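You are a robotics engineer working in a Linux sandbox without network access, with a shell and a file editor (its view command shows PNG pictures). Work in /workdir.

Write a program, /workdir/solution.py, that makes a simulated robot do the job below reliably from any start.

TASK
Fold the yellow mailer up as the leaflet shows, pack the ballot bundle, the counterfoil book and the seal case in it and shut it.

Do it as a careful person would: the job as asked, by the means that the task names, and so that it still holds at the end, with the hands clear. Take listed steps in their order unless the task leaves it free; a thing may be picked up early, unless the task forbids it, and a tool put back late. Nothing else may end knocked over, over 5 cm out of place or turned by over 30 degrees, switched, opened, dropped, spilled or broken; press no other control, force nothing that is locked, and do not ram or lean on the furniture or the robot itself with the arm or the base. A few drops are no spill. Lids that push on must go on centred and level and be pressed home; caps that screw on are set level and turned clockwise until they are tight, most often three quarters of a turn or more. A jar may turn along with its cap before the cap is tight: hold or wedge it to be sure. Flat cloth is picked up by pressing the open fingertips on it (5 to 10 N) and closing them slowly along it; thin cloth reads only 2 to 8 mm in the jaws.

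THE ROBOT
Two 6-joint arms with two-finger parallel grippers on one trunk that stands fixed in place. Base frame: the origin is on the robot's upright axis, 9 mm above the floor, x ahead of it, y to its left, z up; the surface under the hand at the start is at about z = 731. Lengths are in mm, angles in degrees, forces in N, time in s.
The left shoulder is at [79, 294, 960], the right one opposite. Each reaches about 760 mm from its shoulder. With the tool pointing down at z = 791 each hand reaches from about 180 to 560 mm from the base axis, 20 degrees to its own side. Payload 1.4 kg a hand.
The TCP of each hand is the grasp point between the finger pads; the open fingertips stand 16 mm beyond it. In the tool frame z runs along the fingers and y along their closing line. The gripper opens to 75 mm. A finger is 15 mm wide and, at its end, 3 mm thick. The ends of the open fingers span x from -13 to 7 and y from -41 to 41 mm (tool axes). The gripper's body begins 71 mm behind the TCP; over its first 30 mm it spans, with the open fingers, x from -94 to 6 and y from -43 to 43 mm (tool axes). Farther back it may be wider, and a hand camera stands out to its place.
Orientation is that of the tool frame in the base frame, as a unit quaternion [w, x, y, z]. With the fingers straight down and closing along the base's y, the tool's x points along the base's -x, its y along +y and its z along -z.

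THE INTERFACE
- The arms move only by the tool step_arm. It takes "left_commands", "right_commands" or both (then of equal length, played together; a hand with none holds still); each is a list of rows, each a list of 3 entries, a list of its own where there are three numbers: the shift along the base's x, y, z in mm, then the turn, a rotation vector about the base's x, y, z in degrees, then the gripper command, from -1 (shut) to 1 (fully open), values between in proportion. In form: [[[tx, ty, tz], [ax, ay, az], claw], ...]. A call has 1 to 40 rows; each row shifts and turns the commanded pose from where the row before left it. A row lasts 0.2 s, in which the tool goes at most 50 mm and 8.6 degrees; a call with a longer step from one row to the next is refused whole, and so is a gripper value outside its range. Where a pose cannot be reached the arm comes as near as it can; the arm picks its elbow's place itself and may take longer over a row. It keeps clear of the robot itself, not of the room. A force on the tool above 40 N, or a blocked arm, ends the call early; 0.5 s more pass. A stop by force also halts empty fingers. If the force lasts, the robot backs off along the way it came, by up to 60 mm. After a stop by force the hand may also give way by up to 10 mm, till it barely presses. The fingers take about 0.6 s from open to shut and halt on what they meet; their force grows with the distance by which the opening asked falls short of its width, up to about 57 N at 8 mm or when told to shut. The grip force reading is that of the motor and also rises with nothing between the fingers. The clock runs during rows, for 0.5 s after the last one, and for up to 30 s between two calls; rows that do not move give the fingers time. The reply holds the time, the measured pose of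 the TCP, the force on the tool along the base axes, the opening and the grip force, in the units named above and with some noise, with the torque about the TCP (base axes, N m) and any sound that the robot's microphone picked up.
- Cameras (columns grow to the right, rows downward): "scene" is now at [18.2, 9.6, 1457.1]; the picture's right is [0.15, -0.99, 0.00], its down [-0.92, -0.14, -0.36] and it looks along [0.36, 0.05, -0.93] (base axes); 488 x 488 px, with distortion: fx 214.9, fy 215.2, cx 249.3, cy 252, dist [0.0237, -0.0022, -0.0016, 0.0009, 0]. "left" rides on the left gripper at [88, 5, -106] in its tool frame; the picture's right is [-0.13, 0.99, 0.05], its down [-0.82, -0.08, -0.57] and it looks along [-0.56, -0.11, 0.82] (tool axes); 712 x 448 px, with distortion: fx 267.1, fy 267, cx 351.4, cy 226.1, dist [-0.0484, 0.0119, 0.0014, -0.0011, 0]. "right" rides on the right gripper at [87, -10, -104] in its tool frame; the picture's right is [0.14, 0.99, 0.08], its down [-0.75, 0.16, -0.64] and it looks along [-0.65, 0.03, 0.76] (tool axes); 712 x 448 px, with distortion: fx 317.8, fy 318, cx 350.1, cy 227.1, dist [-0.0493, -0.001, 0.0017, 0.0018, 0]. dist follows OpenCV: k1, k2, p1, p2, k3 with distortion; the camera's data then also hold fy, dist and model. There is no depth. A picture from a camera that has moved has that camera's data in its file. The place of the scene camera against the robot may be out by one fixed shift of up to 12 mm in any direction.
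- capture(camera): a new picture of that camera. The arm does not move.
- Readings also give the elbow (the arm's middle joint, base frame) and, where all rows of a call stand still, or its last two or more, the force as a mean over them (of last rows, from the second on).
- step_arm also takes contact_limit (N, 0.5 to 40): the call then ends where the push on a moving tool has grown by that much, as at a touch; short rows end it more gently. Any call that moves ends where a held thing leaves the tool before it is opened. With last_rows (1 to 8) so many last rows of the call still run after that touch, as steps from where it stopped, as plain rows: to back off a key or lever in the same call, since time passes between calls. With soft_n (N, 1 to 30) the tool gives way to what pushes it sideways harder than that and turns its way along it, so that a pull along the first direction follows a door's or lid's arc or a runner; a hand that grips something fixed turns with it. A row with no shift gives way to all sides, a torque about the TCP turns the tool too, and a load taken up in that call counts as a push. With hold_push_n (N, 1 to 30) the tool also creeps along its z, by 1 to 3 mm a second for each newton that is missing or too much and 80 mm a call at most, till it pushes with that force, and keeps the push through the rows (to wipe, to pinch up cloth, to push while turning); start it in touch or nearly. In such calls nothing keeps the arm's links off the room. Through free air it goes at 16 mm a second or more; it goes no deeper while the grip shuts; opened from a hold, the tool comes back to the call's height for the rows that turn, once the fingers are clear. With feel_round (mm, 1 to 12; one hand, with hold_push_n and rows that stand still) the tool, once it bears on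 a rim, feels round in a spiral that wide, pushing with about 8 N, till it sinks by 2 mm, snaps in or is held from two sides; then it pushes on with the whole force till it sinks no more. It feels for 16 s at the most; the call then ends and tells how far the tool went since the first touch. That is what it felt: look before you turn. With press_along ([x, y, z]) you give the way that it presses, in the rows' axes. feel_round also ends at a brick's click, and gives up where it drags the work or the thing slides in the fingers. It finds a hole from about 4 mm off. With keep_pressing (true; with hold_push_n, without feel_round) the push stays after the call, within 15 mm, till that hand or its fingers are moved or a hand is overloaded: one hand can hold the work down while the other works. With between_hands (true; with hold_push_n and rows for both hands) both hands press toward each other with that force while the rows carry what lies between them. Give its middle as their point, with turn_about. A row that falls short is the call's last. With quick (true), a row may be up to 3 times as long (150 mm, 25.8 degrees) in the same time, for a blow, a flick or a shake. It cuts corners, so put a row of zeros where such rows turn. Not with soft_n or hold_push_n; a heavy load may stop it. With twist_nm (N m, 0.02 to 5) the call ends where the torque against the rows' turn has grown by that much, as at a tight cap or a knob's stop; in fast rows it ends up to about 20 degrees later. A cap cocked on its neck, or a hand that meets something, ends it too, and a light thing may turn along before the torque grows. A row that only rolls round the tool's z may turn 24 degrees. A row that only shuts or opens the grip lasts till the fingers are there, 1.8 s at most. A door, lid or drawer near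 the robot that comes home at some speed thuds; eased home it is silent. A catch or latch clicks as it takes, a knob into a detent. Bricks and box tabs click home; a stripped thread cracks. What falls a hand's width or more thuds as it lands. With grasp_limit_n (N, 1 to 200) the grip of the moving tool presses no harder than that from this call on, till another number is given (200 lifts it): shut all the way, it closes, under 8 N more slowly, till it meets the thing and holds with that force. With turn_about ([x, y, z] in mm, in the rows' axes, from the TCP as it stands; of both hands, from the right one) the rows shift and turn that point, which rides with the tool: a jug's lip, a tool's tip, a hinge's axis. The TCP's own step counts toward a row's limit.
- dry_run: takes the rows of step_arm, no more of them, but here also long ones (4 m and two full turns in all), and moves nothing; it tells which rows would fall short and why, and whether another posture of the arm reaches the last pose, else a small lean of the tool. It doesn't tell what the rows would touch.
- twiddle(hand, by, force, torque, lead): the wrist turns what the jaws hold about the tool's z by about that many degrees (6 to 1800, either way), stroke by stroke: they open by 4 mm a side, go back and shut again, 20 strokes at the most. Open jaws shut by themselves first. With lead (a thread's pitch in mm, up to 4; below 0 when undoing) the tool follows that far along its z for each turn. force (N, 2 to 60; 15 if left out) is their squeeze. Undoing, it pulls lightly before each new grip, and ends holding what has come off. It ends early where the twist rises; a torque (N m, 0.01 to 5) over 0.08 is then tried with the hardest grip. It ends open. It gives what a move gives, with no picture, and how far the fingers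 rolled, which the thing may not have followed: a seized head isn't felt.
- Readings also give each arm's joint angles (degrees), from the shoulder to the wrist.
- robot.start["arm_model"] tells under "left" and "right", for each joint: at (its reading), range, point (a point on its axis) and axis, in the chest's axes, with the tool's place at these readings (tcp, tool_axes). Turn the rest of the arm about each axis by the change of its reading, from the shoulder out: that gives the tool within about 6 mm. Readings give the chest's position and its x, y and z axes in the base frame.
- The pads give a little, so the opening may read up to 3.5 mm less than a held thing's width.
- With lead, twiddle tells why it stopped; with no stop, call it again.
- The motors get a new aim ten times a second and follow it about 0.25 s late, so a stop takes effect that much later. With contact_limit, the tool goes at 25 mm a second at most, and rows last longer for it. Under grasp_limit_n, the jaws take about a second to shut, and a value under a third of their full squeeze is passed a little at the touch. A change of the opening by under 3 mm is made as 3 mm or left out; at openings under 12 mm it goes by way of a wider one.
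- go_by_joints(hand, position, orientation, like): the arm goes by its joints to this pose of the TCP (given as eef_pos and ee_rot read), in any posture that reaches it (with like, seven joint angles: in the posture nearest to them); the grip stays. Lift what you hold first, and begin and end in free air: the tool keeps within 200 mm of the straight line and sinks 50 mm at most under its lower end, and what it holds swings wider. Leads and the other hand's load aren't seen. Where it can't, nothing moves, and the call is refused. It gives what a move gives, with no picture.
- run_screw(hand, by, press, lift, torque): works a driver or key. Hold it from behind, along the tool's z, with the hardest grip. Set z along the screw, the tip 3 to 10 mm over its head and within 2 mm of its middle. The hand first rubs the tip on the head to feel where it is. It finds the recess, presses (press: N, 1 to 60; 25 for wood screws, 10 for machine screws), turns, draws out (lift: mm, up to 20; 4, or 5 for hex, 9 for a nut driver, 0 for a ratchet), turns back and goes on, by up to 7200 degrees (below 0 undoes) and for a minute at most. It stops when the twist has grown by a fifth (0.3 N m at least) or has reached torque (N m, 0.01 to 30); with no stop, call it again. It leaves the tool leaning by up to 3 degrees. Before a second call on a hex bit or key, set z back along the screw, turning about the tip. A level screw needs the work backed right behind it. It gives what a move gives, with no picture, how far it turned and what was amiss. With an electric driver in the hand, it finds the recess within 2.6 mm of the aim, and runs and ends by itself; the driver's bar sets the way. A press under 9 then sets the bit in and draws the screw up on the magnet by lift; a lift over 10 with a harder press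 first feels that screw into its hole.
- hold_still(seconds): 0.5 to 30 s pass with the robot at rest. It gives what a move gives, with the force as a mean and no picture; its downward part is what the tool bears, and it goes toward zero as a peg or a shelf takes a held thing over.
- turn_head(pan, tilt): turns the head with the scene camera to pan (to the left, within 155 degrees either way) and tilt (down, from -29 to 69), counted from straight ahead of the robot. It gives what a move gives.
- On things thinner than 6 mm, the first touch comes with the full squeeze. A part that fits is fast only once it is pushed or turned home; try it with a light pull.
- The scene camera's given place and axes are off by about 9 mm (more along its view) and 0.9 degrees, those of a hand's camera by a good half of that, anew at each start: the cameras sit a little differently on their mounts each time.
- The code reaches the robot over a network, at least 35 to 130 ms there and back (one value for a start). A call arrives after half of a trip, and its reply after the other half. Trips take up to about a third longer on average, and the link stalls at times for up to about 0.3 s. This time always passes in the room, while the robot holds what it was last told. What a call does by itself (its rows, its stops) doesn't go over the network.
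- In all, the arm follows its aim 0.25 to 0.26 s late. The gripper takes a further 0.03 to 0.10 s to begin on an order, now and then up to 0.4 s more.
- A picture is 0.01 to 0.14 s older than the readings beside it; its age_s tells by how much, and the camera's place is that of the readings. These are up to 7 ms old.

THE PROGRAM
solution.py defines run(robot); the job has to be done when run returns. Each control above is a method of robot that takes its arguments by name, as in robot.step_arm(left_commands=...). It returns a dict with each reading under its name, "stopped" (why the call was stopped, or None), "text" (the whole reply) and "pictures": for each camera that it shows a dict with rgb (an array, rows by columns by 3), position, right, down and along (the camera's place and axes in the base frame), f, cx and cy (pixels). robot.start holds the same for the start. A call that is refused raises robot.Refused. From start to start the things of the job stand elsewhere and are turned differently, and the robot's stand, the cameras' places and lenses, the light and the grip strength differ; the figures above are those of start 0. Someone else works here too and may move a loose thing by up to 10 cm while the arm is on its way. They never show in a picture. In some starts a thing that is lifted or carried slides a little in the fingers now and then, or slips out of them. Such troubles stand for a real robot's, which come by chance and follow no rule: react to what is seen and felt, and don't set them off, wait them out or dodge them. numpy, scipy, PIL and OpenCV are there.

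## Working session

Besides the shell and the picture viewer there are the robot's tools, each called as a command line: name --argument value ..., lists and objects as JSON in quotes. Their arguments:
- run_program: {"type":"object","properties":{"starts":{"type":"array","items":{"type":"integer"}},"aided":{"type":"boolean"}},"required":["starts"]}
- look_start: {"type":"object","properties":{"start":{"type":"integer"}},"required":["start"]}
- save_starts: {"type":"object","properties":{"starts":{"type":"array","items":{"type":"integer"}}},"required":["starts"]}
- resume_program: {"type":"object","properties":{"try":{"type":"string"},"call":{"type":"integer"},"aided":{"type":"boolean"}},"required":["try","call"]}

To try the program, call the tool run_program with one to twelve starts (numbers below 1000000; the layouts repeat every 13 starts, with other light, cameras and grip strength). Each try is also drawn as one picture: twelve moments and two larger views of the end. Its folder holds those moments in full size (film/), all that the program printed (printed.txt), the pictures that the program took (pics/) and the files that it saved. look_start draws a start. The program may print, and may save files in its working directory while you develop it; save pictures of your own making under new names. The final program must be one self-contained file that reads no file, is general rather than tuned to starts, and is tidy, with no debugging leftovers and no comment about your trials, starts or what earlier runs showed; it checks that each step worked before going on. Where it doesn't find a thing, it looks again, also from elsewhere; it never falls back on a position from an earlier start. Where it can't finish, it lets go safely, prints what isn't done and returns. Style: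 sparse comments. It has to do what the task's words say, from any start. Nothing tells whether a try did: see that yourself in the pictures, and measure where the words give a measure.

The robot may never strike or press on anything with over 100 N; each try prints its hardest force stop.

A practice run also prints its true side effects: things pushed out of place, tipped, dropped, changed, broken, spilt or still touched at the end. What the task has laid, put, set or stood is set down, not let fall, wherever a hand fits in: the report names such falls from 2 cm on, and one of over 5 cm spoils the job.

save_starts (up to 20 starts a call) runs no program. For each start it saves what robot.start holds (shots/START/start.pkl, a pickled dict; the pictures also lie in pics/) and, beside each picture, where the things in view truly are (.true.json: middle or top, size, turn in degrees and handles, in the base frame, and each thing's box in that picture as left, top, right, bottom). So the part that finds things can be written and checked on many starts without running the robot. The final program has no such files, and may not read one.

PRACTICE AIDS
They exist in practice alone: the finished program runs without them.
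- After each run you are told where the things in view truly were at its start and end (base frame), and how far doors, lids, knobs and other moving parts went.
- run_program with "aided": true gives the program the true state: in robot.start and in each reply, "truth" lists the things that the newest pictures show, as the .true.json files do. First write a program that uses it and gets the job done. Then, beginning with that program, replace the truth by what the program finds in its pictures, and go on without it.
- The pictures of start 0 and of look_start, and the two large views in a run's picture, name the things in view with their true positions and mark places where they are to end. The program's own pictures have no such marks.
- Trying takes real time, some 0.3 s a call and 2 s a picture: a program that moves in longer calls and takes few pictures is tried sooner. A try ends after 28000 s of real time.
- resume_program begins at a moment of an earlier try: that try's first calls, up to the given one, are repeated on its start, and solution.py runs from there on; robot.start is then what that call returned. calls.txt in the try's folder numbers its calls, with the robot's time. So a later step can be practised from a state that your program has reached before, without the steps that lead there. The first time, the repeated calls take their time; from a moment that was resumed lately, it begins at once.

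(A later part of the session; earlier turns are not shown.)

```bash
cd /workdir && wc -l src/*.py solution.py && cat src/job.py
```

```text
   153 src/arms.py
    94 src/base.py
   111 src/cam.py
    86 src/card.py
   116 src/dev.py
   202 src/dev0.py
   141 src/eyes.py
    83 src/items.py
   568 src/job.py
   168 src/kin.py
   275 src/pack.py
  1679 solution.py
  3676 total


ERECT = {name: 90.0 * (name not in ("lid", "tuck") and "wing" not in name) for name in CREASES}
PIVOT = vec(60, 0, 0)


def under_lid(angle, v=106, r=150, push=(0, 0), hinge=66.5, behind=0):
    """The fingertip from the side behind the lid, which is turned like a page; push is across and along it."""
    out, normal = vec(cos(angle), 0, sin(angle)), vec(-sin(angle), 0, cos(angle))
    tip = vec(hinge, v, 0) + (r + 66.5 - hinge) * out - behind * normal
    dip, = lookup(tip[2], (5, 33), (55, 8)) if angle < 60 else lookup(angle, (60, 8), (90, 15), (165, 45))
    slant, = lookup(angle, (0, 20), (30, 15), (90, 12), (165, -10))
    way = vec(cos(dip) * sin(slant), -cos(dip) * cos(slant), -sin(dip))
    return pointing(tip, way, force=push[0] * normal - push[1] * out)


def behind_lid(angle, r, push=(0, 0)):
    return under_lid(angle, 65, r, push, behind=4)


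def on_side_wall(u, z, lean=30, grip=0, push=0):
    return aim([u, 104.7, z], 0, lean, 0, grip, force=[0, 0, -push])


def rolling(angle):
    """One finger turns the inner wall down by this angle while the other backs the outer wall."""
    v, z, tilt, lean, grip = lookup(
        angle, (20, 91, 124, 55, 27, 65), (50, 68, 112, 40, 27, 66), (75, 55, 93, 27, 27, 68), (90, 52, 79, 24, 27, 68),
        (110, 55, 60, 16, 28, 61), (135, 65, 41, 4, 30, 50), (160, 82, 28, -5, 33, 33), (180, 100, 24, -2, 33, 9))
    force = 3.5 * vec(0, -cos(angle), -sin(angle)) if angle < 100 else vec(0, 0, -1.5)
    return aim([8, v, z], tilt, lean, 0, grip, -1, force)


def side_creases(hand):
    return hand + " outer", hand + " top", hand + " inner"


def with_lid(step, angle):
    return step.within(about([66.5, 0, 72.8], [0, -angle, 0]))


def on_lid(angle, push=0, gap=2):
    return aim(with_lid(aim([66.5 + gap, 45, 158]), angle).tip, 43, 0, -70, force=[0, 0, -push])


class Job(Packer):
    """Folds the mailer, step by step."""

    def calibrate(self, frame, *aims):
        views = [self.scene]
        for step in aims:
            self.go(BOTH, step.but(grip=75), frame=frame, rest=1)
            views += self.capture(*SIDE)
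        self.box.fit(views, (50, 40, 30, 20, 12, 8, 5, 3, 3), learn=True)
        return views

    def look_around(self):
        self.go(BOTH, ASIDE)
        self.arms.reply = self.robot.turn_head(pan=0, tilt=62)
        self.box.search(*self.capture("scene"))
        self.box.fit([self.scene], (20, 12, 8))
        self.calibrate(pose([400, 0, self.table]), aim([-30, 230, 150], 30, 15), aim([-40, 150, 90], 30, 25, -90),
                       aim([-70, 130, 130], 10, 10, -30), aim([20, 190, 140], 55, -3, 88))
        self.go(BOTH, HOME)
        self.top, self.leaflet = map_table(self.scene, self.box.frame, self.box.fold)
        for name in reversed(ITEMS):
            self.locate(name)

    def refine(self):
        views = self.calibrate(self.box.frame, aim([-25, 140, 40], 8, 8), aim([0, 150, 90], 30, 25, -90),
                               aim([110, 160, 70], 55, 5, -35), aim([-30, 170, 70], 40, 10, 80))
        for hand in SIDE:
            self.box.fit_fingertips([view for view in views if view.camera == hand])
        self.survey()

    def station(self, x):
        """The most central pose at this distance in which the mailer keeps clear of the leaflet."""
        clear = distance(self.leaflet)
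        frames = [pose([x, y, self.box.frame[2, 3]], rz(y / 15)) for y in sorted(range(-100, 101, 10), key=abs)]
        return max(frames, key=lambda frame: min(clear[shadow(frame, self.box.fold)].min(), 12))

    def route(self, goal):
        """Poses through which the blank can be slid and turned to a goal."""
        start, clear = self.box.frame, distance(self.leaflet)

        def strokes(*stops):
            frames = []
            for A, B in zip(stops, stops[1:]):
                count = int(max(abs(heading(inv(A) @ B)) / 42, norm(B[:3, 3] - A[:3, 3]) / 170)) + 1
                frames += [blend(A @ pose(PIVOT), B @ pose(PIVOT), (k + 1) / count) @ pose(-PIVOT)
                           for k in range(count)]
            return frames

        def turned_at(x, y):
            return strokes(start, *[pose([x, y, T[2, 3]], T[:3, :3]) @ pose(-PIVOT) for T in (start, goal)], goal)

        if abs(heading(inv(start) @ goal)) < 42:
            return strokes(start, goal)
        centres = sorted(((x, y) for x in (450, 430, 410) for y in range(-60, 121, 20)),
                         key=lambda c: np.hypot(c[0] - 450, c[1]))
        return turned_at(*max(centres, key=lambda c: min(values_at(clear, c), 305)))

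    def touch(self, hand, *frames):
        """Where a fingertip can stay on the blank between two poses: on its side wall or, in a turn, nearer in."""
        middle = heading(blend(*frames, 0.5))
        wide, narrow = (195, pose([-5, 0, 0])), (120, pose([5, 0, 0], rz(-middle)))
        grabs = [wide] if self.box.fold["front"] > 45 else [wide, narrow] if abs(middle) < 20 else [narrow]
        spots = [aim([0, span, 0], 14, lean).of(hand).within(grab)
                 for span, grab in grabs for lean in (10, 20, 0, 30, -10, -20)]
        return max(spots, key=lambda spot: min(
            ease(hand, *[spot.but([0, 0, z]).within(frame) for frame in frames for z in (0, 70)]), 25))

    def stroke(self, goal):
        """Slides the blank under two fingertips."""
        spots = {hand: self.touch(hand, self.box.frame, goal) for hand in SIDE}
        begin, end = ({hand: a.within(frame) for hand, a in spots.items()} for frame in (self.box.frame, goal))
        way = {hand: end[hand].tip - begin[hand].tip for hand in SIDE}
        self.arms.move({hand: [a.but([0, 0, 80]), a.but([0, 0, 40])] for hand, a in begin.items()}, rest=1)
        if self.box.agreement(self.capture("left")[0], 15) < 0.5:
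            raise Trouble("the mailer has moved")
        self.arms.move({hand: [a.but([0, 0, 10]), a.but([0, 0, 1], force=[0, 0, -7])] for hand, a in begin.items()},
                       mm=10)
        due = {hand: self.arms.at(hand)[:3, 3] + way[hand] for hand in SIDE}
        self.arms.move({hand: [a.but([0, 0, 1], force=3 * unit(way[hand]) - [0, 0, 7])] for hand, a in end.items()},
                       mm=8, deg=3)
        short = {hand: np.clip(due[hand] - self.arms.at(hand)[:3, 3], -25, 25) * [1, 1, 0] for hand in SIDE}
        self.arms.move({hand: [a.but(short[hand], force=a.force)] for hand, a in self.arms.aim.items()}, mm=8)
        self.arms.move({hand: [a.but([0, 0, 2]), a.but([0, 0, 70])] for hand, a in end.items()}, mm=15)
        self.box.frame = goal

    def is_at(self, x, leeway=1.0):
        off = inv(self.station(x)) @ self.box.frame
        return (abs(vec(*off[:2, 3], heading(off))) < leeway * vec(10, 14, 4)).all()

    def slide(self, x):
        self.attempt("slide the mailer", lambda: self.stroke(self.next_stroke(self.station(x))), lambda: self.is_at(x),
                     tries=30)

    def next_stroke(self, goal):
        frames = self.route(goal)
        step = inv(self.box.frame) @ frames[0]
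        return frames[1 if len(frames) > 1 and norm(apply(step, PIVOT) - PIVOT) < 40 and abs(heading(step)) < 5 else 0]

    def clear_space(self):
        stops = [self.box.frame, *self.route(self.station(360)), self.station(405)]
        self.swept = np.any([shadow(blend(A, B, s), self.box.fold) for A, B in zip(stops, stops[1:])
                             for s in np.linspace(0, 1, 7)], 0)
        zones = [(-60, 60, 250, 400), (170, 300, 100, 325), (-60, 60, -300, -250)]
        self.elbowroom = cover([apply(self.station(x), [[a, c, 0], [b, c, 0], [b, d, 0], [a, d, 0]])
                                for (a, b, c, d), x in zip(zones, (395, 360, 405))])
        taken, obstacles = distance(self.swept | self.elbowroom) < 4, standing(pose([410, 0, self.table]), ERECT)
        for name in sorted(ITEMS, key=lambda item: -abs(self.items[item][1, 3])):
            first = self.items[name]
            if values_at(taken, footprint(name, first)).any() or not best_grasp(first, obstacles):
                parked = []
                self.attempt(f"put the {name} aside", lambda: parked.append(self.park(name, obstacles)), lambda: parked,
                             tries=7)

    def pin(self, hand, spot, push, *approach):
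        """Holds the mailer down with a fingertip."""
        self.go(hand, *[spot.but(shift) for shift in approach or [(0, 0, 70)]], spot.but([0, 0, 9]))
        self.go(hand, spot.but(force=[0, 0, -push]), mm=5, rest=1)
        self.glance(OTHER[hand])

    def lift_wing(self):
        """Bends the left wing up by its edge, so that a finger can get under the lid."""
        def at_edge(angle, push=6.0, lift=0.0):
            return aim([210, 96.7 + 64 * cos(angle), level + 64 * sin(angle)], 12, 20, 0, 20, 1,
                       rx(angle) @ [0, -push, lift])

        self.slide(360)
        self.pin("right", aim([180, 45, 1], 25, 20, 20), 9)
        beside = aim([210, 171, -7], 12, 20, 0, 20, 1)
        self.go("left", beside.but([0, 4, 47]), beside.but([0, 1, 15]))
        self.go("left", beside, mm=4)
        level = self.miss("left")[2] - 7
        self.go("left", at_edge(0).but([0, 10, 0], force=[0, 0, -1.5]), at_edge(0, 2.5, -1.5), at_edge(0, 6.7, -1.5),
                mm=4)
        self.go("left", at_edge(0), at_edge(14, 6, 1.4), at_edge(28, 6, 2.1), at_edge(41, 5.5, 3), at_edge(55, 5, 3),
                mm=6, rest=1)
        self.leave("left", [0, 8, 1], [0, 16, 3], [0, 30, 5])
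        self.leave("right", [0, 0, 60])

    def reach_under_lid(self):
        self.go("left", under_lid(1, 190).but([0, 0, 50]), under_lid(1, 180).but([0, 0, 10]))
        self.go("left", under_lid(1, 175), under_lid(1), mm=8)

    def crease_front(self):
        """Turns the whole blank about the front crease, after which the front wall stays a little raised."""
        self.slide(360)
        self.pin("right", pointing([-85, 10, 1], [0.1, -0.4, -1], [-0.3, 1, 0]), 12)
        self.reach_under_lid()
        self.go("left", *[under_lid(a, push=(1, 0), hinge=-66.5) for a in (4, 10, 20, 30, 45, 60, 70)], mm=15)
        self.go("left", *[under_lid(a, hinge=-66.5) for a in (45, 30, 15, 8, 4)],
                *[under_lid(2, v) for v in (106, 130, 180)], under_lid(2, 190).but([0, 0, 50]), mm=20)
        self.leave("right", [0, 0, 80])

    def raise_front(self):
        def outside(angle, push=0):
            out, normal = vec(-cos(angle), 0, sin(angle)), vec(sin(angle), 0, cos(angle))
            r, gap, tilt, lean, rise = lookup(
                angle, (20, 67, 13, 30, 29, 50), (50, 62, 9, 30, 33, 25), (80, 58, 2, 30, 35, 0),
                (120, 60, 2, 30, 35, -40), (150, 60, 2, 25, 35, -80))
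            return aim(vec(-66.5, 28, 0) + r * out - gap * normal, tilt, lean, -90, 36 if angle < 135 else 24, -1,
                       push * vec(cos(rise), 0, sin(rise)))

        self.slide(410)
        self.pin("right", aim([22, 50, 1], 35, 0, 0), 15, [-30, 100, 115], [-20, 0, 105])
        start = self.box.fold["front"]
        before = aim([-81 - 73 * cos(start), 28, 65 * sin(start)], 30, 18, -90, 36, -1)
        self.go("left", before.but([0, 50, 60]), before)
        push, = lookup(start, (30, 5.5), (60, 7.5))
        self.braced("left", outside(start), mm=8)
        self.braced("left", *[outside(a, push * min(a / 60, 1)) for a in (35, 50, 70, 95, 115, 130) if a > start],
                    share=0.8, mm=8)
        if self.miss("left")[2] > -11:
            self.braced("left", outside(140, 8), outside(150, 13), outside(158, 17), share=0.5, mm=8, rest=7)
        self.braced("left", *[outside(a) for a in (135, 110, 85, 65)], mm=12)
        self.leave("left", [-10, 0, 60])
        self.leave("right", [-20, 0, 105], [-30, 100, 115])

    def crease_back(self):
        self.slide(360)
        self.pin("right", aim([15, 5, 1], 20, 8, -75), 12, [-30, 100, 115], [-20, 0, 105])
        self.reach_under_lid()
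        self.braced("left", *[under_lid(a, push=(2, 0)) for a in (10, 20, 30, 45, 60, 75, 88)], mm=12)
        self.braced("left", *[under_lid(a) for a in (60, 45, 30, 20)], mm=20)
        self.leave("right", [0, 0, 50], [0, 170, 90])
        self.leave("left", [0, 90, 0])

    def raise_back(self):
        def on_wall(angle, r, push=0):
            tip = vec(66.5 + r * cos(angle) + 4 * sin(angle), 50, r * sin(angle) - 4 * cos(angle))
            return pointing(tip, [-0.05, -0.6, -1], [-1, 0.3, 0], [-0.3 * push, 0, -push])

        self.slide(360)
        self.pin("right", pointing([10, 190, 1], [0.2, -0.45, -1], [-1, 0.3, 0]), 14)
        start = self.box.fold["back"] - 9
        self.go("left", under_lid(start, 200, 200), under_lid(start, 106, 200), behind_lid(start + 2, 200))
        self.go("left", *[behind_lid(angle, r, (1.5, 1.5)) for angle, r in (
            (45, 200), (60, 195), (75, 190), (90, 175), (105, 160), (120, 140), (128, 120)) if angle > start], mm=12)
        self.go("left", *[on_wall(a, 58, push) for a, push in ((132, 4), (142, 7), (152, 12), (158, 17))], mm=8, rest=5)
        self.go("left", on_wall(140, 58), on_wall(125, 65), behind_lid(110, 90), behind_lid(90, 100),
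                behind_lid(70, 100), mm=12)
        self.leave("right", [-5, 20, 25], [-50, 60, 80])
        self.go("left", aim([120, 130, 100], 70, 20), aim([110, 200, 100], 60, 25))

    def fold_ears(self, hand):
        def behind(end, angle, push=0, r=45, up=0):
            out, normal = vec(-end * sin(angle), cos(angle), 0), vec(-end * cos(angle), -sin(angle), 0)
            z, *attitude = lookup(angle, (20, 13, 35, 25, 80), (100, 18, 43, -8, 75)) if end < 0 else lookup(
                angle, (0, 20, 50, 0, -45), (50, 22, 60, 5, -25), (90, 24, 62, 15, -5), (125, 28, 58, 30, 15),
                (160, 32, 53, 38, 35))
            overhang = up * cos(self.box.fold["front"]) * (end < 0)
            return aim(vec(end * 69 - overhang, 105, z + up) + r * out - 6 * normal,
                       *attitude - vec(0, 0.4 * overhang, 0), force=push * normal)

        self.slide(408)
        self.pin(OTHER[hand], aim([0, 46, 1], 20, 8, -75), 15, [-35, 100, 115], [-25, 0, 105])
        for end, name in ((1, hand + " back ear"), (-1, hand + " front ear")):
            start = min(self.box.fold[name], 0) - 20
            way = [(-20, 110, 60), (start + 4, 85, 12)] if end > 0 else [(start + 8, 48, 70), (start, 48, 45)]
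            if self.box.fold[name] < 80:
                self.go(hand, *[behind(end, angle, 0, r, up) for angle, r, up in way], behind(end, start))
                self.braced(hand, *[behind(end, a, 1.5) for a in (-15, 0, 20, 40, 60, 90)],
                            *[behind(end, a, 2.5) for a in (110, 130, 150, 168)], mm=8, rest=5)
                self.braced(hand, *[behind(end, a) for a in (140, 110, 80)], mm=12)
                self.leave(hand, [0, 70, 40])
< truncated lines 282-294 >
..., r, (1.5, 0)), mm=10)

    def release_lid(self, hand, r):
        self.go(hand, behind_lid(75, r), behind_lid(58, r), mm=8)
        self.go(hand, under_lid(55, 180, r), aim([100, 210, r], 60, 25), HOME)

    def reach_under_side(self, hand, z):
        self.go(hand, aim([-25, 285, z + 35], 57, 10), aim([-25, 280, z], 57, 10))
        self.go(hand, aim([-25, 235, z], 57, 10), mm=8)

    def roll_over(self, hand):
        """Raises a side wall with one finger and bends its inner half over the other finger."""
        def outside(angle):
            tilt, lean, grip = lookup(angle, (0, 57, 10, 0), (25, 75, 15, 0), (50, 75, 22, 0), (70, 75, 28, 31),
                                      (90, 65, 28, 62), (100, 60, 28, 62))
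            return aim([0, 108.3 + 124 * cos(angle) + 3 * sin(angle), 124 * sin(angle)], tilt, lean, 0, grip, -1,
                       1.5 * vec(0, -sin(angle), cos(angle)))

        if self.is_flat(hand):
            self.box.fold.update(zip(side_creases(hand), (8.0, 4.0, 3.0)))
            self.glance(*SIDE, creases=["back"])
            self.braced(hand, *[outside(a) for a in (10, 25, 40, 55, 70, 85, 95)], mm=10)
            self.braced(hand, *[rolling(a) for a in (30, 50, 75, 90, 105)], mm=8)
        else:
            way = [rolling(75).but().within(about([0, 108.3, 0], [-a, 0, 0])) for a in (48, 32, 16, -3)]
            self.go(hand, way[0].but([-20, 70, 25]), way[0])
            self.braced(hand, *way, *[rolling(a).within(pose([0, -4, 0])) for a in (90, 105)], mm=8)
        self.box.fold.update(zip(side_creases(hand), (90.0, 48.0, 57.0)))

    def is_flat(self, hand):
        return sum(self.box.fold[crease] for crease in side_creases(hand)) < 80

    def roll_in(self, hand):
        """While the first wall goes down, the other hand keeps the back wall upright."""
        if not self.box.fast:
            self.press_lid_forward(OTHER[hand], 130)
        self.go(hand, *[rolling(a) for a in (105, 122, 135, 148, 160, 170, 180)], mm=4, rest=2, grasp_limit_n=200)
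        if not self.box.fast:
            self.release_lid(OTHER[hand], 130)

    def seat(self, hand):
        """Leans on the rolled wall and works its tabs into their slots till they click and are home."""
        def astride(grip, push=0, z=11):
            return on_side_wall(12, z, 33, grip).but(force=push * vec(0.13, -0.03, -1))

        def knead(push, squeeze):
            self.go(hand, astride(15, push), astride(0, push), rest=4, most_strain=110, grasp_limit_n=squeeze)
            self.go(hand, astride(15, push), rest=3, most_strain=110)

        self.go(hand, astride(0, z=24), rest=3, grasp_limit_n=35)
        if self.arms.opening(hand) > 13 or norm(self.miss(hand)) > 15:
            raise Trouble("the inner wall has not gone down")
        self.go(hand, astride(15, z=24), rest=2)
        self.go(hand, astride(15), mm=3)
        if self.miss(hand)[2] > 9:
            raise Trouble("the hand does not get down on the wall")
        self.go(hand, astride(15, 13), rest=2)
        for push, squeeze in 2 * ((13, 40), (15, 12), (17, 12), (17, 35), (19, 12), (21, 25), (22, 12)):
            if self.arms.clicks < 2:
                knead(push, squeeze)
        if self.arms.clicks:
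            for push in (16, 19, 22):
                knead(push, 15)

    def latch(self, hand):
        with suppress(Trouble):
            self.roll_in(hand)
            self.seat(hand)
        if not self.arms.clicks:
            self.go(hand, self.here(hand).but(), *[rolling(a).but() for a in (170, 160, 135, 110, 90, 75)],
                    rolling(75).but().within(about([0, 108.3, 0], [-45, 0, 0])), mm=8)
            raise Trouble("the tabs do not click")
        self.box.fast |= {"front", "back"} if self.box.fast else set()
        self.box.fast |= {name for name in CREASES if hand in name and "wing" not in name}
        self.box.fold.update(dict.fromkeys(self.box.fast, 90.0), front=89.0, back=90.5)
        self.go(hand, on_side_wall(12, 19, 33, 15), on_side_wall(12, 19, 33, 30), on_side_wall(4, 45, 33, 30), mm=8)
        self.go(hand, on_side_wall(-32, 110, 33, 30), HOME)

    def first_side(self):
        def on_front_wall(angle, push=0, tipped=0):
            step = aim([-66.5, 65, 45], 30, 0, -90, force=[0, 0, -push])
            return step.within(about([66.5, 0, 0], [0, tipped, 0]) @ about([-66.5, 0, 0], [0, angle - 90, 0]))

        if self.is_flat("left"):
            self.slide(408)
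        else:
            self.centre(1.5)
        self.arms.clicks = 0
        self.clamp("right", on_front_wall(self.box.fold["front"]), [-5, 0, 60], 20, 3)
        self.go("right", on_front_wall(80, 6), on_front_wall(96, 8), on_front_wall(88, 8), mm=6)
        self.box.fold["front"] = 88.0
        self.press_lid_forward("left", 100)
        self.release_lid("left", 100)
        if self.is_flat("left"):
            self.go("right", on_front_wall(88), on_front_wall(88, -1, 6), on_front_wall(88, -1, 13), mm=6)
            self.reach_under_side("left", 4)
            self.go("right", on_front_wall(88), on_front_wall(88, 8), mm=6)
        self.roll_over("left")
        self.leave("right", [0, 0, 70], grip=40)
        self.latch("left")

    def tow(self, hand, grasp, approach, thickness):
        """Holds the mailer by a wall and draws it to its station."""
        self.clamp(hand, grasp, approach, 30, thickness)
        self.box.frame = self.station(410)
        self.go(hand, grasp, grasp.but(force=[0, 0, -4.5]), mm=8, deg=3, rest=1)
        self.glance(OTHER[hand], "scene")

    def hold_front_wall(self, hand):
        self.tow(hand, aim([-66.5, 55, 42], 35, 0, -90), [-10, 20, 63], 3)

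    def hold_side_wall(self, hand):
        self.centre()
        self.tow(hand, on_side_wall(-14, 44, 31), [-21, 0, 65], 9)

    def centre(self, leeway=2.2):
        if not self.is_at(410, leeway):
            hand = "left" if self.box.frame[1, 3] > 0 else "right"
            self.hold_front_wall(hand)
            self.leave(hand, [-15, 40, 50], [-30, 120, 70], grip=30)
            self.survey()

    def second_side(self):
        def holding(push, tipped=0):
            return hold.but(force=[0, 0, -push]).within(about([0, 110, 0], [-tipped, 0, 0]))

        self.hold_side_wall("left")
        self.arms.clicks, hold = 0, self.here("left")
        if self.is_flat("right"):
            self.go("left", holding(2, 4), holding(2, 8), mm=6, deg=3)
            self.reach_under_side("right", 20)
            self.go("left", holding(2), holding(5), mm=6, deg=3)
        self.roll_over("right")
        self.latch("right")
        self.leave("left", [-15, 0, 50], [-35, 0, 70], grip=30)

    def load(self, name):
        self.centre()
        self.pack(name)

    def crowded(self):
        """The sides on which an item lies where a wing of the lid has to go."""
        def strip(v, z):
            points = apply(self.box.frame, [[(u, v, z) for u in range(-30, 51, 5)]])
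            return yellowness(self.scene.sample(self.scene.project(points)))

        return [hand for hand, s in SIDE.items() if strip(89 * s, 17.5).min() < 0.45 * np.median(strip(100 * s, 35))]

    def push_inward(self, hand):
        """Opens the fingers astride a side wall, which pushes the items away from it."""
        def astride(z, grip):
            return on_side_wall(min(8, 30 - 0.56 * z), z, 33, grip)

        self.centre()
        self.go(hand, astride(110, 40), astride(42, 40), grasp_limit_n=200)
        self.go(hand, astride(28, 14), rest=2)
        self.go(hand, astride(9, 14), *[astride(9, grip) for grip in range(18, 39, 4)], mm=4, rest=1)
        self.go(hand, astride(9, 30), astride(42, 30), mm=8)
        self.go(hand, astride(110, 30), HOME)

    def gather(self):
        with suppress(Trouble):
            self.attempt("push the items together", lambda: self.push_inward(self.crowded()[0]),
                         lambda: not self.crowded())

    def fold_wing(self, hand):
        def around(angle, push=0, ahead=0):
            grip, = lookup(angle, (95, 70), (120, 54), (150, 32), (175, 11))
            return aim([66.5 - ahead - 47 * sin(angle) + 3 * cos(angle), 96.7 + 47 * cos(angle) + 2 * sin(angle), 138],
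                       55, -3, 88, grip, 1, [-0.7 * push * max(cos(angle), 0), -push * sin(angle), 0])

        if hand == "left":
            self.hold_side_wall("right")
        else:
            self.hold_front_wall("left")
        self.go(hand, around(-25).but([-50, 90, 0]), around(-25).but([0, 50, 0]), around(-25), grasp_limit_n=200)
        self.braced(hand, around(0), around(25, 1.2, 7), around(50, 2.4, 4),
                    *[around(a, 2.8) for a in (75, 95, 120, 150, 175)], mm=6, rest=8)
        self.go(hand, around(175).but(grip=60), rest=2)
        self.leave(hand, [-10, 80, 10], [-60, 170, 0])
        self.leave(OTHER[hand], [-15, 20, 50], [-35, 60, 75], grip=30)

    def crease_tuck(self):
        def pinching(lid, angle, grip=0, push=0):
            step = aim([66.5, 40, 236], 45, 0, -90, grip).within(about([66.5, 0, 202.2], [0, -angle, 0]))
            return with_lid(step, lid).but(force=[push, 0, 0])

        self.hold_front_wall("left")
        start = pinching(self.box.fold["lid"], self.box.fold["tuck"], 50)
        self.go("right", start.but([-60, 190, -20]), start.but([0, 110, 0]), start)
        self.go("right", start.but(grip=0), grasp_limit_n=200, rest=3)
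        self.braced("right", pinching(-3, 50, 0, 2), pinching(-12, 85, 0, 2.5), pinching(-24, 108, 0, 3), mm=8, rest=1)
        self.braced("right", pinching(-8, 70), pinching(0, 42), mm=8)
        self.go("right", pinching(0, 42, 30), rest=2)
        self.leave("right", [0, 85, 10], [-40, 190, 0])
        self.leave("left", [-15, 40, 50], [-30, 120, 70], grip=30)

    def span_tuck(self):
        """Bends the tuck far under and holds it so, with one finger on it and the other behind the lid."""
        def on_tuck(angle, lid=0):
            r, grip, push, *attitude = lookup(
                angle, (20, 54, 70, 0, 53, 9), (48, 55, 70, 0, 48, 5), (70, 54, 70, 2.2, 43, 0),
                (95, 51, 70, 3.6, 39, 0), (120, 49, 52, 3.5, 35, 0), (135, 48, 41, 3, 35, 0))
            tip = aim([66.5 - r * sin(angle) + 3 * cos(angle), 40, 202.2 + r * cos(angle) + 2 * sin(angle)])
            return aim(with_lid(tip, lid).tip, *attitude, -90, grip, -1, [0.25 * push * (angle > 90), 0, -push])

        self.centre(1.3)
        self.pin("left", aim([-52, 86, 73], 60, 0, -90), 6, [-10, 70, 50], [0, 0, 25])
        # On a steep tuck the fingertip slides, and the lid leans forward until it takes hold.
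        start = min(self.box.fold["tuck"], 80)
        leans = np.clip((68 - start) / 3, 0, 8) * vec(0, 0.8, 1, 0.6, 0.2)
        leans += self.box.fold["lid"] * vec(1, 1, 1, 0.7, 0.4)
        above = on_tuck(start - 20, leans[0]).but()
        self.go("right", above.but([-30, 170, -40]), above.but([0, 85, 0]), above, grasp_limit_n=200)
        self.braced("right", *map(on_tuck, np.linspace(start + 5, 95, 5), leans), on_tuck(120), on_tuck(135),
                    mm=6, rest=1)
        self.leave("left", [0, 5, 18], [-10, 70, 40])
        self.box.fold["tuck"] = 135.0
        self.glance("left", "right", creases=["lid", "tuck"])
        if self.box.fold["tuck"] < 109 or self.miss("right")[2] > 16:
            raise Trouble("the tuck has slipped from the fingers")

    def lower_lid(self):
        """The right hand steers the tuck in behind the front wall, and the left takes the lid over."""
        def lowered(angle):
            step = with_lid(aim([47, 40, 169 + slid], 35, -10 * min(angle / 45, 1), -90, 41), angle)
            return step.but(force=[-0.6 * sin(2 * angle), 0, -3])

        slid = max(self.miss("right")[2], 0)
        self.box.fold.update(tuck=90.0, lid=90.0)
        self.go("right", *[lowered(angle) for angle in (15, 30, 45, 58, 70)], mm=6)
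        self.go("left", on_lid(70, gap=50).but([0, 100, 0]), on_lid(70, gap=30))
        self.go("left", on_lid(70, 3), mm=6)
        last = self.here("right")
        self.go("right", last.but(grip=last.grip + 4), last.but(-60 * last.T[:3, 2], last.grip + 10), mm=8)
        self.go("right", HOME)

    def shut(self):
        if self.box.fold["lid"] > 30:
            raise Trouble("the lid has sprung half open")
        self.box.fast |= {"left wing", "right wing"}
        self.span_tuck()
        self.lower_lid()
        self.go("left", on_lid(80, 4), on_lid(90, 4), on_lid(90, 10), mm=5, rest=2)
        self.go("left", on_lid(90), on_lid(90, gap=70), mm=8)

    def bend(self, act, least, *creases, also=(), tries=4):
        self.attempt("fold the " + " and the ".join(creases), act,
                     lambda: all(self.box.fold[crease] > least for crease in creases), *creases, *also, tries=tries)

    def steps(self):
        yield "find the things", self.look_around
        yield "clear a space", self.clear_space
        yield "lay the mailer straight", lambda: self.slide(360)
        yield "check the hands against the cameras", self.refine
        yield "lift a wing", lambda: self.bend(self.lift_wing, 8, "left wing", tries=10)
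        yield "crease the front wall", lambda: self.bend(self.crease_front, 13, "front")
        yield "raise the front wall", lambda: self.bend(
            self.raise_front, 70, "front", also=("left front ear", "right front ear"))
        yield "crease the back wall", lambda: self.bend(self.crease_back, 18, "back")
        yield "raise the back wall", lambda: self.bend(self.raise_back, 70, "back")
        for hand in ("right", "left"):
            yield f"fold the {hand} ears in", lambda h=hand: self.bend(
                lambda: self.fold_ears(h), 77, h + " back ear", h + " front ear", also=("front", "back"))
        for hand, act in (("left", self.first_side), ("right", self.second_side)):
            yield f"roll the {hand} wall in", lambda h=hand, a=act: self.attempt(
                f"latch the {h} wall", a, lambda: h + " inner" in self.box.fast, "front", "back", *side_creases(h))
        for name in ITEMS:
            yield f"pack the {name}", lambda n=name: self.attempt(
                f"pack the {n}", lambda: self.load(n), lambda: self.is_packed(n), tries=8)
        yield "make room for the wings", self.gather
        for hand in SIDE:
            yield f"fold the {hand} wing", lambda h=hand: self.bend(lambda: self.fold_wing(h), 87, h + " wing")
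        yield "fold the tuck", lambda: self.bend(self.crease_tuck, 28, "tuck")
        yield "shut the lid", lambda: self.attempt(
            "shut the lid", self.shut, lambda: self.box.fold["lid"] > 84 and self.quality > 0.88, "lid", "tuck")


def run(robot):
    job = Job(robot)
    steps = list(job.steps())
    for number, (_, step) in enumerate(steps):
        try:
            step()
        except Exception as trouble:
            job.let_go()
            print(f"Stopped: {trouble}. Not done:", ", ".join(what for what, _ in steps[number:]))
            return
```

```bash
cd /workdir && cat src/arms.py src/base.py; sed -n 280,296p src/job.py
```

```text
OTHER = {"left": "right", "right": "left"}
TIP = vec(-1, 0, 15.5)
JOINT_LAG = vec(0.25, 0.9, 0.55, 0.3, 0.37, 0.35)
JOINT_STIFFNESS = vec(80, 80, 80, 10, 10, 10)


class Trouble(Exception):
    """A step cannot go on as planned."""


class Aim:
    """Pose of the point between the fingertips, the opening, and the force to put on what they touch."""

    def __init__(self, T, grip=0.0, force=(0, 0, 0)):
        self.T, self.tip, self.grip, self.force = T, T[:3, 3], grip, np.asarray(force, float)

    def within(self, frame):
        return Aim(frame @ self.T, self.grip, frame[:3, :3] @ self.force)

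    def of(self, hand):
        return Aim(mirrored(self.T, SIDE[hand]), self.grip, self.force * [1, SIDE[hand], 1])

    def but(self, shift=(0, 0, 0), grip=None, force=(0, 0, 0)):
        return Aim(pose(shift) @ self.T, self.grip if grip is None else grip, force)

    def toward(self, goal, s):
        return Aim(blend(self.T, goal.T, s), self.grip + s * (goal.grip - self.grip),
                   self.force + s * (goal.force - self.force))

    def joints(self, hand):
        return inverse(self.T @ pose(-TIP), SIDE[hand])

    def nearest_joints(self, hand):
        """Near the joints' ends the fingertips keep their place and the hand gives up some of its attitude."""
        low, high = (LIMITS + [2, -2]).T + [[0, 0, 22, 0, 0, 0], [0] * 6]
        q = np.clip(self.joints(hand)[0], low, high)
        for _ in range(6):
            tip = apply(forward(q, SIDE[hand]), TIP)
            if norm(self.tip - tip) < 0.2:
                break
            J = jacobian(q, SIDE[hand], tip) * ((low < q) & (q < high)) * [1, 1, 1, 1, 0, 0]
            q = np.clip(q + np.degrees(J.T @ np.linalg.solve(J @ J.T + 400 * np.eye(3), self.tip - tip)), low, high)
        return q


def aim(tip, tilt=0, lean=0, spin=0, grip=0.0, finger=0, force=(0, 0, 0)):
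    """An aim for the left hand, tilted outward and leant toward the robot; finger puts one fingertip at tip."""
    R = rx(-tilt) @ ry(-lean) @ rz(spin) @ DOWN
    return Aim(pose(tip - R[:, 1] * finger * grip / 2, R), grip, force)


def pointing(tip, way, camera=(-1, 0, 0), force=(0, 0, 0)):
    z = unit(way)
    x = unit(camera - np.dot(camera, z) * z)
    return Aim(pose(tip, np.array([x, np.cross(z, x), z]).T), 0.0, force)


class Arms:
    """Leads the fingertips through aims, making up for the joints' offsets, lag and softness."""

    def __init__(self, robot, tracker):
        self.robot, self.tracker, self.reply, self.clicks = robot, tracker, robot.start, 0
        self.trend, self.sag = ({hand: np.zeros(6) for hand in SIDE} for _ in range(2))
        self.command, self.aim = {}, {}
        self.take_stock(*SIDE)

    def take_stock(self, *hands):
        for hand in hands:
            self.command[hand] = reading(self.reply, hand)
            self.aim[hand] = Aim(self.at(hand), np.clip(self.opening(hand), 0, 75))

    def opening(self, hand):
        return self.reply[hand + "_opening"]

    def at(self, hand):
        errors, q = self.tracker.errors[hand], inverse(reading(self.reply, hand), SIDE[hand])[0]
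        return pose(errors[12:]) @ forward(q + errors[:6], SIDE[hand]) @ pose(TIP)

    def rows(self, paths, mm, deg, rest):
        steps = {hand: [self.aim[hand]] for hand in paths}
        for goals in zip(*paths.values()):
            legs = [(steps[hand], steps[hand][-1], goal) for hand, goal in zip(paths, goals)]
            count = max(max(norm(b.tip - a.tip) / mm, norm(rotvec(b.T[:3, :3] @ a.T[:3, :3].T)) / deg,
                            norm(b.force - a.force) / 2, abs(b.grip - a.grip) / 25, 1) for _, a, b in legs)
            for path, a, b in legs:
                path += [a.toward(b, s) for s in np.linspace(0, 1, int(np.ceil(count)) + 1)[1:]]
        return {hand: path + path[-1:] * rest for hand, path in steps.items()}

    def commands(self, hand, path, most):
        """The pose to command for each aim, and how far beyond the aim it lies."""
        poses = [self.command[hand]]
        strain = [norm(poses[0][:3, 3] - self.reply[hand + "_eef_pos"])]
        joints = [step.but(-self.tracker.errors[hand][12:]).nearest_joints(hand) for step in path]
        for before, q, step in zip(joints, joints[1:], path[1:]):
            J = jacobian(q, SIDE[hand], step.tip)
            give = J.T @ step.force / 1000 / JOINT_STIFFNESS
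            give /= max(1, norm(J @ give) / most)
            self.trend[hand] = np.clip(self.trend[hand] + (q - before) / 0.25, -1, 1)
            lead = JOINT_LAG * self.trend[hand] - self.sag[hand] + np.degrees(give)
            q = np.clip(q - self.tracker.errors[hand][:6] + lead, *(LIMITS + [1, -1]).T)
            poses.append(forward(q, SIDE[hand]))
            strain.append(norm(J @ give))
        return poses, strain

    def move(self, paths, mm=30, deg=6, rest=0, most_strain=80, **options):
        steps = self.rows(paths, mm, deg, rest)
        total = max(map(len, steps.values())) - 1
        poses, strain = {hand: [self.command[hand]] * (total + 1) for hand in SIDE}, {}
        for hand in SIDE:
            if hand in paths:
                poses[hand], strain[hand] = self.commands(hand, steps[hand], most_strain)
            else:
                steps[hand] = [self.aim[hand]] * (total + 1)
        moving, end = list(paths), 0
        for _ in range(total + 5):
            # The robot takes a quickly growing strain for a blocked arm, so it is built up over several calls.
            begin, end = end, end + 1
            while end < min(begin + 40, total) and all(s[end + 1] < max(42, s[begin] + 20) for s in strain.values()):
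                end += 1
            rows = {}
            for hand in moving:
                way = [self.command[hand]] + poses[hand][begin + 1:end + 1]
                rows[hand + "_commands"] = [
                    [(B[:3, 3] - A[:3, 3]).tolist(), rotvec(B[:3, :3] @ A[:3, :3].T).tolist(), step.grip / 37.5 - 1]
                    for A, B, step in zip(way, way[1:], steps[hand][begin + 1:])]
            self.reply = self.robot.step_arm(quick=True, **rows, **options)
            text, moving, options = self.reply["text"], list(paths), {}
            self.clicks += sum(line.count("click") for line in text.splitlines() if line.startswith("heard"))
            if self.reply["stopped"]:
                self.take_stock(*SIDE)
                row = re.search(r"stopped in row (\d+).*left the tool", text)
                if not row:
                    raise Trouble(self.reply["stopped"])
                moving, end = list(SIDE), begin + int(row[1]) - 1
                continue
            short = dict(re.findall(r"(left|right) hand out of reach.*?row (\d+)", text))
            end = min([end] + [begin + int(row) for row in short.values()])
            self.command = {hand: poses[hand][end] for hand in SIDE}
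            self.aim = {hand: steps[hand][end] for hand in SIDE}
            if short:
                self.take_stock(*short)
                raise Trouble("a pose is out of reach")
            if end == total:
                return self.learn_sag(paths)
        raise Trouble("the move keeps being stopped")

    def learn_sag(self, paths):
        for hand, path in paths.items():
            miss = Aim(self.at(hand)).joints(hand)[0] - path[-1].joints(hand)[0]
            if not any(step.force.any() for step in path) and abs(miss).max() < 2:
                self.sag[hand] += 0.1 * miss


BOTH = "both"
HOME = aim([375, 250, 875], 30, 15)
ASIDE = aim([300, 480, 980], grip=75)
ROOM = np.eye(4)


class Worker:
    """Moves and looks in the mailer's frame. Aims are given for the left hand and mirrored for the right."""

    def __init__(self, robot):
        self.robot, self.box, self.scene, self.quality = robot, Tracker(table=740), None, 0
        self.arms = Arms(robot, self.box)

    def go(self, hand, *aims, frame=None, **options):
        abreast = pose([np.clip(self.box.frame[0, 3] - 440, -65, 0), 0, 0])
        frames = [abreast if a in (HOME, ASIDE) else self.box.frame if frame is None else frame for a in aims]
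        self.arms.move({h: [a.of(h).within(T) for a, T in zip(aims, frames)] for h in SIDE if hand in (h, BOTH)},
                       **options)

    def braced(self, hand, *aims, share=1.0, **options):
        """Moves one hand while the other, which holds the mailer, pushes against it."""
        path, hold = [a.of(hand).within(self.box.frame) for a in aims], self.arms.aim[OTHER[hand]]
        against = [hold.but(force=[*-share * a.force[:2], hold.force[2]]) for a in path]
        self.arms.move({hand: path, OTHER[hand]: against}, **options)

    def here(self, hand):
        return self.arms.aim[hand].within(inv(self.box.frame)).of(hand)

    def miss(self, hand):
        """How far the fingertips are from their aim."""
        return (self.arms.at(hand)[:3, 3] - self.arms.aim[hand].tip) @ self.box.frame[:3, :3] * [1, SIDE[hand], 1]

    def leave(self, hand, *shifts, grip=None):
        start = self.here(hand)
        self.go(hand, start.but(), start.but(grip=grip), *[start.but(shift, grip) for shift in shifts], HOME, mm=25)

    def capture(self, *cameras):
        views = [View(c, self.robot.capture(camera=c)["pictures"][c], self.arms.reply) for c in cameras]
        for view in views:
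            view.settle(self.box.errors)
            if view.camera == "scene":
                self.scene = view
        return views

    def glance(self, *cameras, creases=()):
        if self.box.follow(self.capture(*cameras), creases) < 0.6:
            raise Trouble("the mailer has moved")

    def find(self, views, creases=()):
        """Finds the mailer near where it was or anywhere else, and tells whether it is there."""
        before = self.box.frame, dict(self.box.fold)
        self.quality = self.box.follow(views, creases)
        if self.quality < 0.8:
            nearby = self.quality, self.box.frame, self.box.fold
            self.box.frame, self.box.fold = before
            self.box.search(self.scene)
            afar = self.box.follow(views, creases), self.box.frame, self.box.fold
            self.quality, self.box.frame, self.box.fold = max(nearby, afar, key=lambda fit: fit[0])
        return self.quality > 0.6

    def survey(self, *creases):
        """Finds the mailer's pose and the angles of these creases, from farther off if need be."""
        for outlook in (HOME, ASIDE, HOME):
            self.go(BOTH, outlook, rest=1)
            self.arms.take_stock(*[hand for hand in SIDE if norm(self.miss(hand)) > 15])
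            if self.find(self.capture(*CAMERAS), creases) and outlook is HOME:
                return
        raise Trouble("the mailer is not to be seen")

    def let_go(self):
        """Takes the push off, opens the fingers and draws both hands back and up."""
        for shift in (0, 50, None):
            for hand in SIDE:
                now = Aim(self.arms.at(hand), np.clip(self.arms.opening(hand) + 15 * (shift == 0), 0, 75))
                rise = max(self.box.frame[2, 3] + 130 - now.tip[2], 0)
                way = vec(0, 30 * SIDE[hand], rise) if shift is None else -shift * now.T[:3, 2]
                with suppress(Trouble, self.robot.Refused):
                    self.arms.move({hand: [now.but(way)]}, mm=15, rest=1)

    def attempt(self, what, act, done, *creases, tries=4):
        """Repeats an action until its result is seen."""
        for _ in range(tries):
            if done():
                return
            try:
                act()
            except (Trouble, self.robot.Refused) as trouble:
                print(f"{what}: {trouble}")
                self.let_go()
            self.survey(*creases)
        if not done():
            raise Trouble(f"could not {what}")
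        self.go(hand, aim([100, 220, r], 60, 25), under_lid(start, 190, r), behind_lid(start, r))
        self.go(hand, behind_lid(78, r, (1, 0)), behind_lid(92, r, (1.5, 0)), mm=10)

    def release_lid(self, hand, r):
        self.go(hand, behind_lid(75, r), behind_lid(58, r), mm=8)
        self.go(hand, under_lid(55, 180, r), aim([100, 210, r], 60, 25), HOME)

    def reach_under_side(self, hand, z):
        self.go(hand, aim([-25, 285, z + 35], 57, 10), aim([-25, 280, z], 57, 10))
        self.go(hand, aim([-25, 235, z], 57, 10), mm=8)

    def roll_over(self, hand):
        """Raises a side wall with one finger and bends its inner half over the other finger."""
        def outside(angle):
            tilt, lean, grip = lookup(angle, (0, 57, 10, 0), (25, 75, 15, 0), (50, 75, 22, 0), (70, 75, 28, 31),
                                      (90, 65, 28, 62), (100, 60, 28, 62))
            return aim([0, 108.3 + 124 * cos(angle) + 3 * sin(angle), 124 * sin(angle)], tilt, lean, 0, grip, -1,
```

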